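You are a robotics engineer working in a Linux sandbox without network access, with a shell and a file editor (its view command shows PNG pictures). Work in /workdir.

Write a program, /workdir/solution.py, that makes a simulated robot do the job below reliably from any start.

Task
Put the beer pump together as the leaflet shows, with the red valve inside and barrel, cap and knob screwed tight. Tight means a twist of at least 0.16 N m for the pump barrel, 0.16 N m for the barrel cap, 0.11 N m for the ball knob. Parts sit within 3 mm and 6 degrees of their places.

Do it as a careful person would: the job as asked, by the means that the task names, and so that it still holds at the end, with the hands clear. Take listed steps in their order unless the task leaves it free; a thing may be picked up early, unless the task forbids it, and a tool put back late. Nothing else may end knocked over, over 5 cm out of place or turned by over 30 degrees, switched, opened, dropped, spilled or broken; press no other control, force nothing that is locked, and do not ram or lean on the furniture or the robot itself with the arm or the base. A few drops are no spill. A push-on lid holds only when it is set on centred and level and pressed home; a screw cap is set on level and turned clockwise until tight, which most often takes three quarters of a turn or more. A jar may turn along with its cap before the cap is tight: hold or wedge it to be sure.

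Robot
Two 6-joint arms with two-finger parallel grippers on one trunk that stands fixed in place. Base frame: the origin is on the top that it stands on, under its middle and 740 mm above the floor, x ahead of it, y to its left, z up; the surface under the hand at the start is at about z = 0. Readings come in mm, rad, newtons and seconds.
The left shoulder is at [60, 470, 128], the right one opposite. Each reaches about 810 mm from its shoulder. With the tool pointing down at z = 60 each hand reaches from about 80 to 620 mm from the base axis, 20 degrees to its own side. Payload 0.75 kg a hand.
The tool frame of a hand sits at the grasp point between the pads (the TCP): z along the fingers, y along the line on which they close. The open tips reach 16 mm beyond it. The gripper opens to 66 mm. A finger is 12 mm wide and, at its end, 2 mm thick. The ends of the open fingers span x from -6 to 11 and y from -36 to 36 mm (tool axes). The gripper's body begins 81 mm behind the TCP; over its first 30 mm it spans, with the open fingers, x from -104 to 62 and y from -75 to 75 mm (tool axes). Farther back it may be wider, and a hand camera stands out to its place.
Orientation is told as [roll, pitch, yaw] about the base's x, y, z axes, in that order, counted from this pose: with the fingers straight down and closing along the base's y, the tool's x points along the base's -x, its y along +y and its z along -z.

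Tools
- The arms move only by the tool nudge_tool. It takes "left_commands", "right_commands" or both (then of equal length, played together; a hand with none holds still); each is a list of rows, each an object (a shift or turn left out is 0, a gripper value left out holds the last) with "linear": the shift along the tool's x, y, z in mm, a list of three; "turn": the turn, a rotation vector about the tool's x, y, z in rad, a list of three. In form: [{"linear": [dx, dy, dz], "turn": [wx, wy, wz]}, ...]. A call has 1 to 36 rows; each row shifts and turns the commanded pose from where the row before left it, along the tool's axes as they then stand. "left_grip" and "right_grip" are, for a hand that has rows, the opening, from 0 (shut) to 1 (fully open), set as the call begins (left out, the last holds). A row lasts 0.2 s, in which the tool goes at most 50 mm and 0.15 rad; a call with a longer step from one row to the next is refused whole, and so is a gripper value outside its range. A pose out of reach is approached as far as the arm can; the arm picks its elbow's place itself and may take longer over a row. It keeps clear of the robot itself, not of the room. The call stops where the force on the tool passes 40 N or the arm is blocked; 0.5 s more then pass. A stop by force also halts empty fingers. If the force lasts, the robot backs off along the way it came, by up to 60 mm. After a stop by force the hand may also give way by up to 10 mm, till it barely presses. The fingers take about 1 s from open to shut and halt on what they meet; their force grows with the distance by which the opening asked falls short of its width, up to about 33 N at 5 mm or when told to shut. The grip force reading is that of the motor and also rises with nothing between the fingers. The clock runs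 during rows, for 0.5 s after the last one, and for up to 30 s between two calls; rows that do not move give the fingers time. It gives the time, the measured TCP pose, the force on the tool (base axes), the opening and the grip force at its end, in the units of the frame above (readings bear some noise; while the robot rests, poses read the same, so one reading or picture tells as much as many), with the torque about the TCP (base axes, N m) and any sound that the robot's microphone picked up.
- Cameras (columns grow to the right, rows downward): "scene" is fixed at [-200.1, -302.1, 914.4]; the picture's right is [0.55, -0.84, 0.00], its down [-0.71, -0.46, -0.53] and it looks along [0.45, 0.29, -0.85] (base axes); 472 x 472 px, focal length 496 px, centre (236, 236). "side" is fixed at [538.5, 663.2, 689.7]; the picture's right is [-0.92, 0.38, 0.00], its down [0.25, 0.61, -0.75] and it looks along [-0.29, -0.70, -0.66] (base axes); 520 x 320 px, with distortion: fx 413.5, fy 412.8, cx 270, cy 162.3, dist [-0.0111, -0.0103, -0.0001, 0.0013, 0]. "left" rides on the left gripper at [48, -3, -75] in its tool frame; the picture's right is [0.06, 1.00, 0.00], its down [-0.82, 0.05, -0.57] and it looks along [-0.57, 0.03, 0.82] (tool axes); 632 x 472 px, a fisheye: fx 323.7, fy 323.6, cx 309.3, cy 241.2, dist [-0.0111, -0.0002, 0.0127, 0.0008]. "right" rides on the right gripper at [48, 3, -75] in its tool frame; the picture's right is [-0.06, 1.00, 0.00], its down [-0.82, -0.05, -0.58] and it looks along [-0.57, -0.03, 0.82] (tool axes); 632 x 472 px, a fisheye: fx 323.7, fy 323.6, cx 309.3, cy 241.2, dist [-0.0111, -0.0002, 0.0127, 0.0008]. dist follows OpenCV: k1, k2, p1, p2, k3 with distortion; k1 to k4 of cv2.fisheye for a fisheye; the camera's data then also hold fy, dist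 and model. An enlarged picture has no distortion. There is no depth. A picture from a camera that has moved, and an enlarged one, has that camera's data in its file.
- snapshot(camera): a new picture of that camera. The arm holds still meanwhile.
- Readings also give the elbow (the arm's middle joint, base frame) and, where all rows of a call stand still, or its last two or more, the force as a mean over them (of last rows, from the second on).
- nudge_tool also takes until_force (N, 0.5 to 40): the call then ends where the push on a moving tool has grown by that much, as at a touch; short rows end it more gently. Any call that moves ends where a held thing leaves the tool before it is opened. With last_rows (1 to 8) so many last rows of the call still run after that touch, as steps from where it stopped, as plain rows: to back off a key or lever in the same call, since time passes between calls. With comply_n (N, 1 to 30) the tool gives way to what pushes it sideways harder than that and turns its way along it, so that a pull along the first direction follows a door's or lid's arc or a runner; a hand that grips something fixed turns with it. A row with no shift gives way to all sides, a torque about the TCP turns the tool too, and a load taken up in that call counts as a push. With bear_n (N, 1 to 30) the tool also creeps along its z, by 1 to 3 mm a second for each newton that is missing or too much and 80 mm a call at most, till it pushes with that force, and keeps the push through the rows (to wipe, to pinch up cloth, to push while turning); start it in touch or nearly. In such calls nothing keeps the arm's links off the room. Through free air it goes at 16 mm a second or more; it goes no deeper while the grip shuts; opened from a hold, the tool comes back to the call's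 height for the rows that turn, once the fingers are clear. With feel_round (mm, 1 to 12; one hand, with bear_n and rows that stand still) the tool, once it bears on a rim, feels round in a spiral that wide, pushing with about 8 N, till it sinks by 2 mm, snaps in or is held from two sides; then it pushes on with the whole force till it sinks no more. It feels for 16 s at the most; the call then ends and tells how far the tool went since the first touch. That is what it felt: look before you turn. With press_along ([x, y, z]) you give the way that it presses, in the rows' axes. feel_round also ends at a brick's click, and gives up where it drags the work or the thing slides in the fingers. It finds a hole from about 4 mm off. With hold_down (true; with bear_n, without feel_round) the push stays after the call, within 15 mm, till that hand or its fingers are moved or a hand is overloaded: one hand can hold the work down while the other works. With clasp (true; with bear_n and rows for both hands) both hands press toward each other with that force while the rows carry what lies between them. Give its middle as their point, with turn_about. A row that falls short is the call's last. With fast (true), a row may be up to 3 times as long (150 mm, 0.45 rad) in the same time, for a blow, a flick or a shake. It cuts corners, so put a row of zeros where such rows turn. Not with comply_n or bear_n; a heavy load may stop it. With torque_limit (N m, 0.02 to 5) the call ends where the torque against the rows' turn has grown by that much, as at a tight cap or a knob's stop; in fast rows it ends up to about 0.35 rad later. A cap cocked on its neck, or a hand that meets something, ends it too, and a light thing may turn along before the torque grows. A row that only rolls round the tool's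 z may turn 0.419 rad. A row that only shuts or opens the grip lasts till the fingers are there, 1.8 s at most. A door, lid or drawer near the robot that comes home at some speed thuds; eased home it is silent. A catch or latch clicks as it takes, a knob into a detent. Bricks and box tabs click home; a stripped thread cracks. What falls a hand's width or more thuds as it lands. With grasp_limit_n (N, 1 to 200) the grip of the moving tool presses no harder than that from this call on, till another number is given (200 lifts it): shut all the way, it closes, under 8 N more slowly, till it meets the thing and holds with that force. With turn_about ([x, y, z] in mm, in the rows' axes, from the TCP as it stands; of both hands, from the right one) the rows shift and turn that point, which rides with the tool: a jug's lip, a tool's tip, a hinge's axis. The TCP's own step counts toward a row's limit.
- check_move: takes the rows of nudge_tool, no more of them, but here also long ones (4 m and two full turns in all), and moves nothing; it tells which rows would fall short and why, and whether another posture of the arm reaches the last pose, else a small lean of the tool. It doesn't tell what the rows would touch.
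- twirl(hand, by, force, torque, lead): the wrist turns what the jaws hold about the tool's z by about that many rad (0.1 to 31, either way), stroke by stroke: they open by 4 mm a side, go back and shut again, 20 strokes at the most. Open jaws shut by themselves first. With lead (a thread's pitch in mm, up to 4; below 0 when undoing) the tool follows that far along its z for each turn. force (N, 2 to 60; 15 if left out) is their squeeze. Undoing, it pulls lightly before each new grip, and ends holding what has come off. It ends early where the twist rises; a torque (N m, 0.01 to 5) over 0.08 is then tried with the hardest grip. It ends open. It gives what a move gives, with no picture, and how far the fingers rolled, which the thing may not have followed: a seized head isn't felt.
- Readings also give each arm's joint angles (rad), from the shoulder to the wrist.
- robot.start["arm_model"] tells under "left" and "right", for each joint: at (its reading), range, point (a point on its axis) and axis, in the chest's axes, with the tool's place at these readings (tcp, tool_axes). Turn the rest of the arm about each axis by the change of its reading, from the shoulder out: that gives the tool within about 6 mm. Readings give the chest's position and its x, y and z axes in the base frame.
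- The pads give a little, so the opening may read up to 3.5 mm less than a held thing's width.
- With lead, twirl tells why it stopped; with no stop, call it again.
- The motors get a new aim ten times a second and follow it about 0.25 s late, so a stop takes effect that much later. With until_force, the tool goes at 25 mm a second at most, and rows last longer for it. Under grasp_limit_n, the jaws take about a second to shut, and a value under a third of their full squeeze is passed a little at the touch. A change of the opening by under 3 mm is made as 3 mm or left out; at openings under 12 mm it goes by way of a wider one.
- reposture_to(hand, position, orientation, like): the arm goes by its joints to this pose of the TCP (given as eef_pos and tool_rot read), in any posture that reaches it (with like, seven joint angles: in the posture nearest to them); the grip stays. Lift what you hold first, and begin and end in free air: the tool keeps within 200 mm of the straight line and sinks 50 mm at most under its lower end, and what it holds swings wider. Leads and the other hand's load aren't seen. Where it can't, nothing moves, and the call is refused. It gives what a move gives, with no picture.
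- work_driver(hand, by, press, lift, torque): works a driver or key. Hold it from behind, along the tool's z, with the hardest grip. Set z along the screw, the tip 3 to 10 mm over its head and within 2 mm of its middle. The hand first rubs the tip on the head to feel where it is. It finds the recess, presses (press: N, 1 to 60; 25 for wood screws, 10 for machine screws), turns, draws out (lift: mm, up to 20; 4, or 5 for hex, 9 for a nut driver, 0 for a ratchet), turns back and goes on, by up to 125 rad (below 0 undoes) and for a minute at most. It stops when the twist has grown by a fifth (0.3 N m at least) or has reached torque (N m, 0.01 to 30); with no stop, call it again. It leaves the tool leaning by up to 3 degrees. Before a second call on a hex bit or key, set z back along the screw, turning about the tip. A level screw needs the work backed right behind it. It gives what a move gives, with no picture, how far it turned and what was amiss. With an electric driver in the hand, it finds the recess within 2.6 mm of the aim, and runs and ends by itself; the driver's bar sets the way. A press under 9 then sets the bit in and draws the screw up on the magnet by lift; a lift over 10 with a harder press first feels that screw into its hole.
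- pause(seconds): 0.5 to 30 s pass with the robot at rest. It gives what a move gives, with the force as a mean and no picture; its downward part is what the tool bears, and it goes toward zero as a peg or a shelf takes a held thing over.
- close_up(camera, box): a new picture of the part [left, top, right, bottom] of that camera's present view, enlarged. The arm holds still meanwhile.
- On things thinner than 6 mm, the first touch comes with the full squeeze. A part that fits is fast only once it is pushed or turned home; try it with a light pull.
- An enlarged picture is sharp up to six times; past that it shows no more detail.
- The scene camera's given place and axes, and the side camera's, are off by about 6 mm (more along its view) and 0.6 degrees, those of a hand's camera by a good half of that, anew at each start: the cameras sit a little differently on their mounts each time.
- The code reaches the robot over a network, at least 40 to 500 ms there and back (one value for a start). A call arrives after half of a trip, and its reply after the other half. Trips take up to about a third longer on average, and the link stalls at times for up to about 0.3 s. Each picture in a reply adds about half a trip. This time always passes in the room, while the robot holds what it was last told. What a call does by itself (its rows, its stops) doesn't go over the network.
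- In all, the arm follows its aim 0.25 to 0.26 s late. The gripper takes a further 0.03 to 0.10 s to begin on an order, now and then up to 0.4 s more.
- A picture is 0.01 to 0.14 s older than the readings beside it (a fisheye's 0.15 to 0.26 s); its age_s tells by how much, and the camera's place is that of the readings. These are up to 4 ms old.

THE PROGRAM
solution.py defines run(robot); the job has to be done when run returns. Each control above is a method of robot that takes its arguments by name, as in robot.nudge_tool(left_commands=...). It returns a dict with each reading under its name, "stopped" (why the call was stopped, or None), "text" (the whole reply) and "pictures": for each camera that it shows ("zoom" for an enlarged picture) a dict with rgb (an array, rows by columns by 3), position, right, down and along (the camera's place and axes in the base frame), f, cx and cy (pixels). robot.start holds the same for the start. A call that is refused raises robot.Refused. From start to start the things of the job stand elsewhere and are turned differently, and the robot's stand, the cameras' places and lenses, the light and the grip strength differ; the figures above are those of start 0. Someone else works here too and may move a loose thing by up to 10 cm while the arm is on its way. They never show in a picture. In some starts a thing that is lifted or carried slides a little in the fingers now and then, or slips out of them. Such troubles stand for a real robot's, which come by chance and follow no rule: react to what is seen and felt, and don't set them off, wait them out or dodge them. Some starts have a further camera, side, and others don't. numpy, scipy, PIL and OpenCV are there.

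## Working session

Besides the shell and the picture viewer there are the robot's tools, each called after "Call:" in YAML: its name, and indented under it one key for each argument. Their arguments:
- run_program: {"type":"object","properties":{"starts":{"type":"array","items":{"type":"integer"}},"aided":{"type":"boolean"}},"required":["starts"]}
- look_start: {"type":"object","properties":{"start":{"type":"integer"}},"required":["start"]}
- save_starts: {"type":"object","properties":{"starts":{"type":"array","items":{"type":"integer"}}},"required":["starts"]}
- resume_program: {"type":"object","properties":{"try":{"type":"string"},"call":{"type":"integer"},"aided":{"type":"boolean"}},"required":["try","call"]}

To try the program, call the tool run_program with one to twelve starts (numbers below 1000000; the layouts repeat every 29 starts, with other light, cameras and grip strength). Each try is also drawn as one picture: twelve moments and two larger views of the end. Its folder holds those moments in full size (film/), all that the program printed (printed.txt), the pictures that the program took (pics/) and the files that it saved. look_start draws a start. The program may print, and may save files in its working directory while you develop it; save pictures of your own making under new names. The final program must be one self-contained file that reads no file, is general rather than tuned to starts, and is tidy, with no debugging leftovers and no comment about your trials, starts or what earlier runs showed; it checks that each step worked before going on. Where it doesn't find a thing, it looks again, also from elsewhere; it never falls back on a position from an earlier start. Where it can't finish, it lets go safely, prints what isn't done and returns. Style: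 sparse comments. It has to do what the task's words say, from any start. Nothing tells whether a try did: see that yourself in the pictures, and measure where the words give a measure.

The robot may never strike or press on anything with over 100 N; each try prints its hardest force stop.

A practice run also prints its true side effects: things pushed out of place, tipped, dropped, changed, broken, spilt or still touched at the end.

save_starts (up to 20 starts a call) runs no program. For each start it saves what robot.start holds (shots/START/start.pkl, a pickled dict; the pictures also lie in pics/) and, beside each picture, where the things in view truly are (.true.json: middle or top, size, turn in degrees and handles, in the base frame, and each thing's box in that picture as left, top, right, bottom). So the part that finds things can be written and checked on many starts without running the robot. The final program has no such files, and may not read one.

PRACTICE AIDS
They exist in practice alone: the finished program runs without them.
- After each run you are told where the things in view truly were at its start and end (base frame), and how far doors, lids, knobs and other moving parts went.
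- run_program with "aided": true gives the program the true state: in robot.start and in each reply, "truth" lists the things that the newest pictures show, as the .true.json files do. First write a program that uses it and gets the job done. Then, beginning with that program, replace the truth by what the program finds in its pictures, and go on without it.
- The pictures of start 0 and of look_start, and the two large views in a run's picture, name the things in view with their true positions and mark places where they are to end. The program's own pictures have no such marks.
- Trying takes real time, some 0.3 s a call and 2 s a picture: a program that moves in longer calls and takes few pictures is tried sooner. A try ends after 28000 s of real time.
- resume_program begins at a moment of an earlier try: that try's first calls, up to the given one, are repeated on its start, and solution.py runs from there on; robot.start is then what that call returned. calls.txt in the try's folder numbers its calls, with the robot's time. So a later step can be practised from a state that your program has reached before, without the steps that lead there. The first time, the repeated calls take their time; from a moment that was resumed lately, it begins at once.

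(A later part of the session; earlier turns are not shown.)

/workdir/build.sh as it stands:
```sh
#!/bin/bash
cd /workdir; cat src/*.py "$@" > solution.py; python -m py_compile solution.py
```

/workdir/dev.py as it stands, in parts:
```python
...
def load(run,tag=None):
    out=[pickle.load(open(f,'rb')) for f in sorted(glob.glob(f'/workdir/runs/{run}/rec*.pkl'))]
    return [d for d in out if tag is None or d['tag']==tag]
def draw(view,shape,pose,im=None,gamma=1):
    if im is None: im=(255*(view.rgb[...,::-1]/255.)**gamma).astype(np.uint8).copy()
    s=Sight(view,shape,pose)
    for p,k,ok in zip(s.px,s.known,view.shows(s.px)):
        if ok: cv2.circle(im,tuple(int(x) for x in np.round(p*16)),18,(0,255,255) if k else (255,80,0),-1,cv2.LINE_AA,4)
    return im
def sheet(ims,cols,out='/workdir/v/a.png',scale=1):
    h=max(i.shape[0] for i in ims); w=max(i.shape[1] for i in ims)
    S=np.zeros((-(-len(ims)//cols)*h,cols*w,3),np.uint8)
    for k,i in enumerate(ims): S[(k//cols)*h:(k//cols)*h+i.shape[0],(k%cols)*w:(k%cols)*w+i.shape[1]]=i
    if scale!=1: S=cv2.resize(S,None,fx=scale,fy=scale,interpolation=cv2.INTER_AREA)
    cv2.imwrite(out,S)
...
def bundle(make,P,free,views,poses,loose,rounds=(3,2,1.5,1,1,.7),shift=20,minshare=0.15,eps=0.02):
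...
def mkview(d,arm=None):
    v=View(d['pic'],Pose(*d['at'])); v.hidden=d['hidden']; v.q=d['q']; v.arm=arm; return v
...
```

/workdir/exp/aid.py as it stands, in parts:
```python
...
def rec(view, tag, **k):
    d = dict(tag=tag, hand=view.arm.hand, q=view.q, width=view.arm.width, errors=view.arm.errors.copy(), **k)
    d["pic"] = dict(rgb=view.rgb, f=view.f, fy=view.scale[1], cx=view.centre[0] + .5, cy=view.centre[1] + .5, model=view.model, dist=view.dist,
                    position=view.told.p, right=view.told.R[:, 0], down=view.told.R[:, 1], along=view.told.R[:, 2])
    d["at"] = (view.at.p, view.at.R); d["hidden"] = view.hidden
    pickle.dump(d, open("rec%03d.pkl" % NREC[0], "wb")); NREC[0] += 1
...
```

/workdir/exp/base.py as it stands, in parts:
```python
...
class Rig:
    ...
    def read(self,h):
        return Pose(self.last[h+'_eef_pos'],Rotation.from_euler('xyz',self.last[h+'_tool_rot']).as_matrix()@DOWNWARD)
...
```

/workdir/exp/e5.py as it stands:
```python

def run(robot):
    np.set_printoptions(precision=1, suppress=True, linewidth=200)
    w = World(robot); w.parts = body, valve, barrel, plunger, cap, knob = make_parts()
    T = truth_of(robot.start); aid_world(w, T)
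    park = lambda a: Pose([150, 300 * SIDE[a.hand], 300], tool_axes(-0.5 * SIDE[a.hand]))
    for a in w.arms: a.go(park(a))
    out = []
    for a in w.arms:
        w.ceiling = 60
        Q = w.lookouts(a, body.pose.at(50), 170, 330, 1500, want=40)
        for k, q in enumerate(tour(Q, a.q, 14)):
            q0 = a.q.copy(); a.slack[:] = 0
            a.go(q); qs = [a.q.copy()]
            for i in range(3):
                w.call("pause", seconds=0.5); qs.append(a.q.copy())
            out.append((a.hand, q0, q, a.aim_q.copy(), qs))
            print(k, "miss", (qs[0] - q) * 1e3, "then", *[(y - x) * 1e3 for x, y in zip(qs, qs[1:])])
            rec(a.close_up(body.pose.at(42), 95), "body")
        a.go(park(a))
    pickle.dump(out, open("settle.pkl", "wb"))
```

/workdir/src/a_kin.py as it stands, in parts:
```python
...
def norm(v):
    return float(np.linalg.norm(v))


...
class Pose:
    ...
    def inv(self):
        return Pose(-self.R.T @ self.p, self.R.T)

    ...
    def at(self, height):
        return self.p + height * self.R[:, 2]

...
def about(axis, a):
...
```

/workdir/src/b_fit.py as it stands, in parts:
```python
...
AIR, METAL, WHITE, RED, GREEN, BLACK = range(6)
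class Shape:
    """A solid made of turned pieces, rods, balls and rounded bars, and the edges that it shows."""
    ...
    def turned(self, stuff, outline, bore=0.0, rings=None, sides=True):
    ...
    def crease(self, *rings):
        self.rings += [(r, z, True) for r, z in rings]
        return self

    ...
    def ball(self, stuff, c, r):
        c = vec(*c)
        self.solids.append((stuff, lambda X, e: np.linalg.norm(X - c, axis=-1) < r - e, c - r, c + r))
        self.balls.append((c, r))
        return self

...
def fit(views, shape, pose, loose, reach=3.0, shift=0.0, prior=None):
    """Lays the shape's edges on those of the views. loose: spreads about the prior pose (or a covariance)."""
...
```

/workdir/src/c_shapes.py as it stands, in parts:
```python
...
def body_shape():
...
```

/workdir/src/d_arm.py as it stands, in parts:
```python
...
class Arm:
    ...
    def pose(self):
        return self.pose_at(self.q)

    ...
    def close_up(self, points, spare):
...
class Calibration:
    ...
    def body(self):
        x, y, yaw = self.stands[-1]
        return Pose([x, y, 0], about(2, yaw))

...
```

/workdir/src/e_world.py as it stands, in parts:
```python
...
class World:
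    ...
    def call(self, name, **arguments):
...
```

View /workdir/v/a.png

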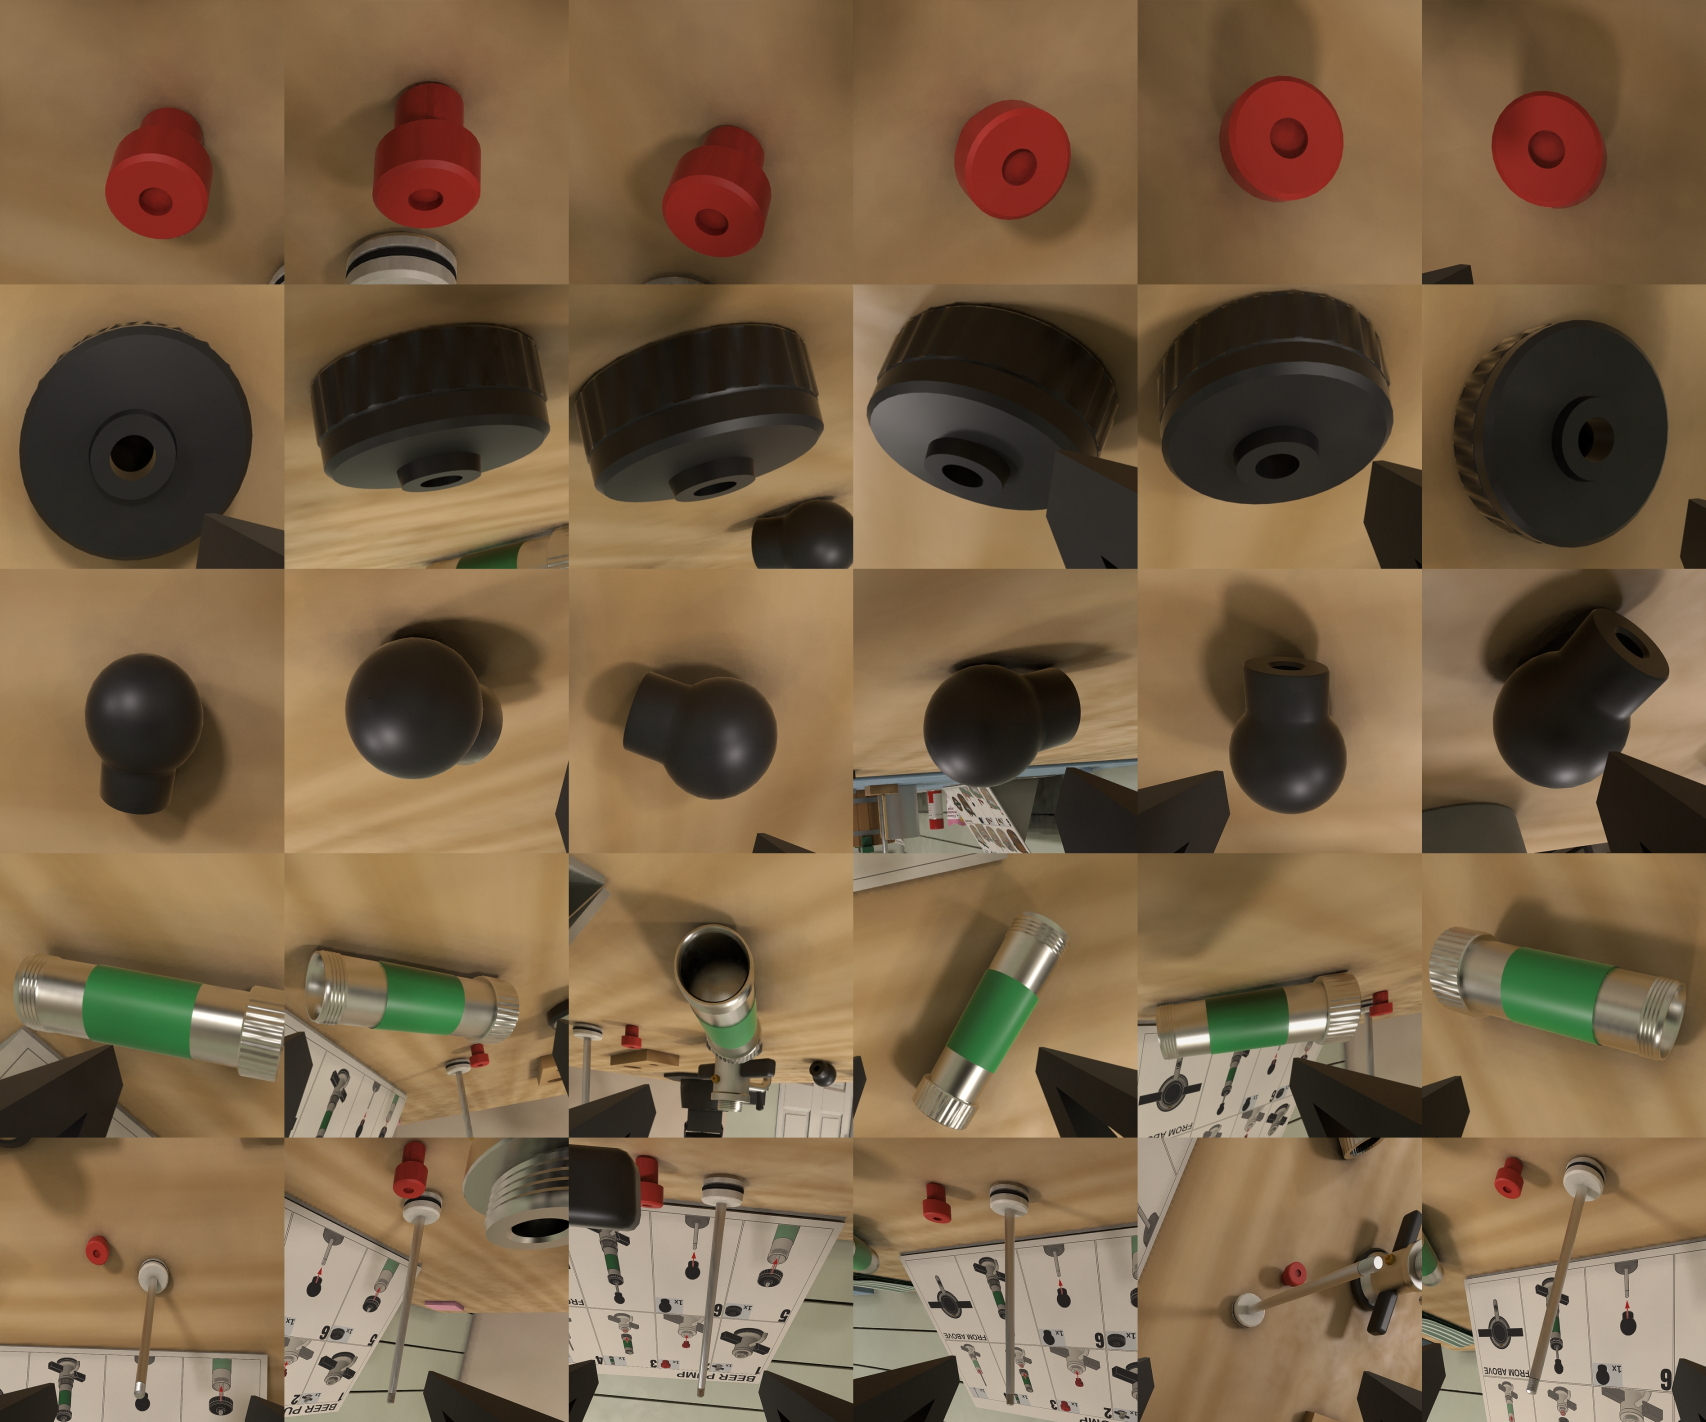

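```bash
cd /workdir && cat > /tmp/t1.py <<'E'
exec(open('/workdir/dev.py').read())
run=sys.argv[1]; B=Pose([float(sys.argv[2]),float(sys.argv[3]),0])
D=load(run,'body'); S=body_shape(); out=[]
for d in D:
    v=mkview(d)
    F=fit([v],S,B,[20,20,20,.1,.1,.1],reach=5,shift=35); F=fit([v],S,F.pose,[20,20,20,.1,.1,.1],reach=2)
    s=v.at.inv()@F.pose
    if F.share>.6: out.append((d['hand'],v.q,s.p,s.R,F.info))
pickle.dump(out,open('/workdir/exp/cal_%s.pkl'%run,'wb')); print(len(out),len(D))
E
python /tmp/t1.py 010_start0 310 50; sed -i "s/for t in (\[\],.*/for t in ([],['grav'],['grav','back'],['grav','length','foc']): solve(D,t,len(t)>0)/" /tmp/t2.py; python /tmp/t2.py exp/cal_010_start0.pkl
python - <<'E'
s=open('exp/e5.py').read()
s=s.replace('''            for i in range(3):
                w.call("pause", seconds=0.5); qs.append(a.q.copy())
''','''            time.sleep(0.6); v = a.close_up(body.pose.at(42), 95); qs.append(v.q); rec(v, "body")
            if k < 4:
                time.sleep(0.6); qs.append(a.close_up(body.pose.at(42), 95).q)
''').replace('''            rec(a.close_up(body.pose.at(42), 95), "body")\n''','')
open('exp/e5.py','w').write(s)
E
./build.sh exp/aid.py exp/e5.py
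```

```text
28 28
[] cost 233 n 168 rms [0.24 0.27 0.29] [0.17 0.16 0.08] [-1.33  2.6 ]
['grav'] cost 209 n 168 rms [0.21 0.29 0.29] [0.16 0.15 0.08] [-1.27  2.57]
left {'off': [-11.9, 3.1, 7.7, 4.7, 16.4, 8.1], 'grav': [-0.1, -0.3, 0.6, -0.1, 20.7]}
right {'off': [12.2, -1.9, 2.1, -5.0, -25.6, -30.2], 'grav': [-0.0, -1.0, 5.7, 4.5, 26.8]}
['grav', 'back'] cost 199 n 168 rms [0.2  0.29 0.28] [0.16 0.14 0.08] [-1.16  2.57]
left {'off': [-12.0, 3.1, 7.6, 4.6, 16.3, 7.7], 'grav': [-0.1, -0.3, 0.6, -0.6, 25.4], 'back': [0.1, 0.0, 0.1, -0.2, -0.2, 0.3]}
right {'off': [12.1, -1.8, 3.8, -4.9, -25.6, -30.1], 'grav': [-0.0, -1.4, 6.8, 5.4, 22.4], 'back': [-0.1, -0.1, -0.0, 0.2, -0.1, 0.5]}
['grav', 'length', 'foc'] cost 172 n 168 rms [0.17 0.22 0.24] [0.15 0.12 0.08] [-0.61  3.77]
left {'off': [-12.9, 6.9, 6.2, 4.8, 16.5, 8.0], 'grav': [-0.6, -0.6, 0.1, -0.3, 20.5], 'length': [0.9, -0.6, 0.0], 'foc': [-0.9]}
right {'off': [13.3, 0.6, -2.8, -5.2, -25.8, -30.0], 'grav': [-0.2, -0.1, 6.4, 2.5, 25.6], 'length': [1.8, 0.9, 0.0], 'foc': [-0.4]}
```

Call:
run_program:
  starts: [0]
  aided: true

```text
start 0: the program ran to its end; ended at 129 s after 68 calls; force stops 0; side effects: none; picture: runs/011_start0/film.png
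truly, at the start (base frame, mm): check valve middle [416.0, 99.0, 12.0], turned 15.0 degrees; pump plunger middle [447.0, 149.0, 88.0], turned 139.0 degrees; pump barrel middle [433.0, -95.0, 21.0], turned -46.0 degrees; barrel cap middle [92.0, -149.0, 12.0], turned -48.0 degrees; ball knob middle [155.0, 29.0, 17.0], turned -99.0 degrees; beer pump body middle [293.0, 50.0, 42.0], turned -90.0 degrees; drying block middle [315.0, 295.0, 9.0], turned -90.0 degrees; leaflet middle [634.0, 70.0, 133.0], turned -94.0 degrees
truly, at the end (base frame, mm): check valve middle [416.0, 99.0, 12.0], turned 15.0 degrees; pump plunger middle [447.0, 149.0, 88.0], turned 139.0 degrees; pump barrel middle [433.0, -95.0, 21.0], turned -46.0 degrees; barrel cap middle [92.0, -149.0, 12.0], turned -48.0 degrees; ball knob middle [155.0, 29.0, 17.0], turned -99.0 degrees; drying block middle [315.0, 295.0, 9.0], turned -90.0 degrees; beer pump body middle [293.0, 50.0, 42.0], turned -90.0 degrees
0 miss [-2.4  3.3 -0.6  3.6  4.1  0.6] then [ 4.5  1.6 -0.2 -1.4 -2.7  4.2] [ 0.1  0.1 -0.5 -0.1 -0.   0. ]
1 miss [  2.5   2.2   0.3 -10.3  -1.6   2. ] then [ 0.7 -1.4  6.8  3.8 -5.8 -1.1] [-0.   0.1  0.2  0.1 -0.   0.1]
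2 miss [-1.3  4.9 -3.3 -7.5 10.   3.1] then [ 0.6  1.   0.3  5.1  1.5 -4. ] [ 0.3  0.   0.4 -0.1 -0.4  0.2]
3 miss [ 0.8 -5.6 10.1 -1.6 -3.2  0.3] then [ 0.8  0.5 -0.6  0.6  1.3  0.9] [-0.2  0.1 -0.6 -0.   0.2 -0. ]
4 miss [-0.2 -8.4 13.6 -7.9 -7.7  0.3] then [ 0.4  2.1 -3.1  2.8  2.1 -0.3]
5 miss [-0.7  8.4  1.1  8.9 -2.2  1. ] then [ 1.4  2.  -4.5 -0.4  3.9  0.3]
6 miss [-0.4  7.  -1.6 -6.   5.1  3.4] then [ 2.1 -0.9  2.2  0.3 -3.3  2.6]
7 miss [  2.4   3.2  -2.3 -15.7   1.8   5.2] then [ 0.8 -1.3  1.9  3.7 -0.7  4. ]
8 miss [ 0.9  0.8  3.8 -6.8 -0.9  4.7] then [ 1.   1.2 -3.6 -1.5  4.9  2.1]
9 miss [-2.5  1.5  2.6  9.8 -2.6 -4.4] then [ 2.8 -0.2  0.6  0.9  0.1 -0.4]
10 miss [-3.9 -0.1 -0.2 13.4 -7.2 -7.9] then [ 2.1  1.4 -1.7  2.4  2.1  3.6]
11 miss [ 0.9 -1.3 -1.2 15.  -6.3 -4.9] then [ 1.4 -0.2  2.5 -1.4 -4.7  3.3]
12 miss [ -2.3 -10.1  19.6  -6.6  -7.7   1.5] then [ 0.9  0.7 -3.5  3.2  2.7  1.5]
13 miss [ 3.1 -5.8  5.5 11.8 -2.3  4.1] then [ 0.9  2.7 -3.6 -0.6  1.9 -0.4]
0 miss [-0.7 -2.1  8.   5.  -1.7 -4. ] then [ 1.2  2.6 -3.2  0.  -0.6  0.5] [ 0.1  0.1 -0.5 -0.1 -0.1 -0. ]
1 miss [-2.9 -4.4  8.3  1.2 -1.3 -4. ] then [ 0.1  3.5 -6.5  2.7  3.8 -0.2] [-0.2  0.2 -0.7  0.   0.2 -0.1]
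2 miss [-0.5  2.9 -9.3  6.3  7.  -1.6] then [  0.5   5.2 -10.1   0.4   3.4  -2.5] [ 0.2  0.5 -0.5 -0.   0.2  0.1]
3 miss [-3.5  9.5 -3.4 -4.5  2.2 -7.9] then [ 0.7  0.6 -1.1  1.7  0.6  1.8] [-0.1 -0.3  0.4  0.  -0.1 -0.1]
4 miss [ -1.2  -4.9   1.1 -10.8   1.8  -3.6] then [ 1.   3.8 -7.8  2.5  3.6  3.5]
5 miss [ 0.2 10.   1.1 -0.2  4.   2.2] then [ 0.7  2.8 -9.7 -0.9  6.6 -0.7]
6 miss [ 0.6  9.4 -5.2 11.1 -0.8 -0.3] then [ 1.3  0.3  0.6  0.4 -1.7  1.6]
7 miss [ -2.8   5.4  -3.3 -11.5   5.3   1.9] then [ 2.2  2.2 -0.   5.1 -1.9 -0.6]
8 miss [ -5.1   4.2   1.1  12.1   4.2 -12.2] then [ 0.7  0.8 -2.4 -0.5 -0.6 -0.5]
9 miss [-0.1  3.7  0.6 -1.8  4.4 -3.3] then [ 0.8 -0.  -0.8 -0.7 -0.3  7.1]
10 miss [-1.7 -1.5  0.6 -4.9 -0.3 -4.2] then [ 0.7  1.7 -2.8  0.8  4.6  2.7]
11 miss [-1.1  8.4 -2.6 10.2  3.3 -7.3] then [ 1.2 -0.9  2.  -4.4 -3.4  3.6]
12 miss [-2.4 -4.3  2.  17.4 -0.4 -2.8] then [ 0.4  1.6 -3.2  0.   0.8 -1.1]
13 miss [-5.2  3.  -2.2 11.6 -4.5 -7.1] then [ 0.3 -0.6 -0.4  0.4 -3.6 -2.1]
```

```bash
cd /workdir && python /tmp/t1.py 011_start0 310 50;  python /tmp/t2.py exp/cal_011_start0.pkl
```

```text
28 28
[] cost 223 n 168 rms [0.21 0.29 0.29] [0.17 0.15 0.07] [-1.31  2.63]
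['grav'] cost 210 n 168 rms [0.2  0.3  0.27] [0.16 0.14 0.06] [-1.22  2.68]
left {'off': [-12.5, 1.7, 7.0, 4.8, 16.1, 7.5], 'grav': [-0.0, -0.0, 0.6, 0.3, 19.3]}
right {'off': [12.3, -2.7, 5.0, -4.8, -25.1, -30.3], 'grav': [-0.0, -1.8, 3.5, 4.6, 10.9]}
['grav', 'back'] cost 197 n 168 rms [0.19 0.28 0.26] [0.16 0.13 0.06] [-1.13  2.87]
left {'off': [-12.8, 1.7, 6.1, 4.9, 16.0, 7.5], 'grav': [-0.0, 0.2, 0.9, 0.7, 19.7], 'back': [0.1, 0.0, 0.2, -0.2, 0.2, 0.2]}
right {'off': [12.4, -2.3, 7.9, -4.8, -25.4, -30.5], 'grav': [-0.0, -2.5, 4.4, 4.9, 8.6], 'back': [-0.1, -0.1, -0.3, 0.2, -0.5, 0.4]}
['grav', 'length', 'foc'] cost 173 n 168 rms [0.18 0.22 0.23] [0.14 0.12 0.06] [-0.7   3.59]
left {'off': [-13.2, 5.8, 5.4, 4.9, 16.1, 7.5], 'grav': [-0.5, -0.2, 0.3, 0.3, 18.8], 'length': [0.7, -0.7, 0.0], 'foc': [1.1]}
right {'off': [13.1, 1.9, 0.5, -5.0, -25.6, -30.1], 'grav': [-0.4, -1.2, 4.3, 2.7, 11.0], 'length': [1.8, 0.1, 0.0], 'foc': [-0.1]}
```

```bash
cd /workdir && cat > exp/shapes1.py <<'E'
class P_(dict):
    __getattr__=dict.__getitem__
def valve(p):
    p=P_(p); s=Shape()
    s.turned(RED,[(p.r0,0),(p.rs,p.z0),(p.rs,p.zh)],rings=[0,1])
    return s.turned(RED,[(p.rh,p.zh),(p.rh,p.zc),(p.rt,p.zt)]).crease((p.rd,p.zt))
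VP=dict(r0=6.,z0=.8,rs=6.8,zh=12.,rh=10.5,zc=22.,rt=9.5,zt=23.,rd=3.4)
def cap(p):
    p=P_(p); s=Shape()
    s.turned(BLACK,[(p.rk,0),(p.rk,p.zk),(p.ru,p.zk),(p.ru,p.zc),(p.rt,p.zt)],rings=[0,1,3,4])
    return s.turned(BLACK,[(p.rb,p.zt),(p.rb,p.zb)],rings=[1]).crease((p.rb,p.zb),(p.rh,p.zb))
CP=dict(rk=24.,zk=13.,ru=23.3,zc=18.,rt=22.,zt=19.,rb=8.5,zb=23.,rh=4.5)
def knob(p):
    p=P_(p); s=Shape()
    return s.turned(BLACK,[(p.r0,0),(p.r1,16)],rings=[0]).ball(BLACK,(0,0,p.zc),p.r)
KP=dict(r0=11.,r1=11.,zc=27.5,r=17.5)
def barrel(p):
    p=P_(p); s=Shape()
    s.turned(METAL,[(p.rk,0),(p.rk,p.zk)],bore=15.5).turned(METAL,[(p.r,p.zk),(p.r,p.g0)],rings=[])
    s.turned(GREEN,[(p.rg,p.g0),(p.rg,p.g1)]).turned(METAL,[(p.r,p.g1),(p.r,p.zs)],rings=[])
    return s.turned(METAL,[(p.rt,p.zs),(p.rt,p.zt)],bore=16,rings=[1]).crease((p.ri,p.zt))
RP=dict(rk=22.,zk=20.,r=19.,rg=19.2,g0=45.,g1=95.,zs=118.,rt=18.5,zt=130.,ri=16.5)
def plunger(p):
    p=P_(p); s=Shape()
    s.turned(WHITE,[(p.r,0),(p.r,p.b0)]).turned(BLACK,[(p.r,p.b0),(p.r,p.b1)],rings=[]).turned(WHITE,[(p.r,p.b1),(p.r,p.zp)])
    return s.turned(METAL,[(p.rr,p.zp),(p.rr,p.zt)],rings=[1])
PP=dict(r=15.5,b0=5.,b1=9.,zp=14.,rr=4.,zt=176.)
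E
cat > /tmp/t4.py <<'E'
exec(open('/workdir/dev.py').read()); exec(open('/workdir/exp/shapes1.py').read())
ims=[]
for n,mk,P,free in (('check valve',valve,VP,'rs zh rh zc rt zt rd'),('barrel cap',cap,CP,'rk zk ru zc rt zt rb zb rh'),('ball knob',knob,KP,'r0 r1 zc r'),('pump barrel',barrel,RP,'rk zk r rg g0 g1 rt zt ri'),('pump plunger',plunger,PP,'r b0 b1 zp rr zt')):
    D=load('009_start0',n); V=[mkview(d) for d in D]; pose=Pose(*D[0]['pose'])
    print(n,pose.p,pose.z)
    if n in('ball knob','pump barrel'):
        best=[]
        for k in range(4):
            c=pose.at({'ball knob':22.5,'pump barrel':65}[n]); R=about(2,k*np.pi/2)@pose.R; q=Pose(c-R[:,2]*norm(c-pose.p),R)
            best.append((fit(V[:5],mk(P),q,[3,3,3,.1,.1,.1],shift=6).share,k,q))
        print([b[:2] for b in best]); pose=max(best,key=lambda b:b[0])[2]
    F=fit(V,mk(P),pose,[3,3,1,.05,.05,.05],shift=8); print(F.pose.p,F.pose.z,F.share)
    P,poses=bundle(mk,P,free.split(),V,[F.pose]*len(V),[1,1,1,.004,.004,.004],shift=4)
    ims+=[draw(v,mk(P),p,gamma=.7) for v,p in zip(V,poses)][1:6]
sheet(ims,5,scale=.55)
E
python /tmp/t4.py | grep -v '^[0-4] share'
```

```text
check valve [416.   99.    0.5] [0. 0. 1.]
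[412.38 102.4    0.27] [ 0.07 -0.01  1.  ] 0.3900841908325538
5 share [0.57 0.82 0.88] {'rs': 6.63, 'zh': 12.26, 'rh': 10.44, 'zc': 21.64, 'rt': 10.36, 'zt': 21.98, 'rd': 3.49}
sd {'rs': 0.09, 'zh': 0.17, 'rh': 0.04, 'zc': 0.15, 'rt': 0.05, 'zt': 0.13, 'rd': 0.04}
barrel cap [  92.  -149.     0.5] [0. 0. 1.]
[  91.54 -147.83    0.14] [-0.02 -0.01  1.  ] 0.28942151739052085
5 share [0.57 0.68 0.79] {'rk': 24.25, 'zk': 12.33, 'ru': 24.03, 'zc': 16.43, 'rt': 22.88, 'zt': 17.88, 'rb': 8.48, 'zb': 22.62, 'rh': 4.52}
sd {'rk': 0.07, 'zk': 0.38, 'ru': 0.07, 'zc': 0.17, 'rt': 0.16, 'zt': 0.14, 'rb': 0.07, 'zb': 0.09, 'rh': 0.06}
ball knob [158.44  50.74  12.32] [-0.15 -0.97  0.21]
[(np.float64(0.19852941176470587), 0), (np.float64(0.14454976303317535), 1), (np.float64(0.08048780487804878), 2), (np.float64(0.3341232227488152), 3)]
[176.18  25.46  12.92] [-0.97  0.15  0.18] 0.28157894736842104
5 share [0.65 0.72 0.94] {'r0': 11.34, 'r1': 11.85, 'zc': 26.98, 'r': 17.78}
sd {'r0': 0.11, 'r1': 0.19, 'zc': 0.11, 'r': 0.05}
pump barrel [387.87 -48.27  23.27] [ 0.69 -0.72 -0.03]
[(np.float64(0.3021181716833891), 0), (np.float64(0.05385762206485277), 1), (np.float64(0.19580061454421302), 2), (np.float64(0.05672380279201273), 3)]
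[386.99 -45.47  23.62] [ 0.7  -0.71 -0.03] 0.30112196887441195
5 share [0.71 0.77 0.89] {'rk': 22.25, 'zk': 18.06, 'r': 18.56, 'rg': 18.89, 'g0': 42.85, 'g1': 94.62, 'rt': 18.16, 'zt': 128.5, 'ri': 17.9}
sd {'rk': 0.07, 'zk': 0.24, 'r': 0.07, 'rg': 0.04, 'g0': 0.12, 'g1': 0.17, 'rt': 0.09, 'zt': 0.21, 'ri': 0.11}
pump plunger [447. 149.   0.] [0. 0. 1.]
[443.4  152.5   -1.96] [ 0. -0.  1.] 0.38570817287120246
5 share [0.75 0.85 0.91] {'r': 15.38, 'b0': 3.25, 'b1': 6.0, 'zp': 10.8, 'rr': 4.0, 'zt': 173.35}
sd {'r': 0.04, 'b0': 0.08, 'b1': 0.06, 'zp': 0.09, 'rr': 0.03, 'zt': 0.26}
```

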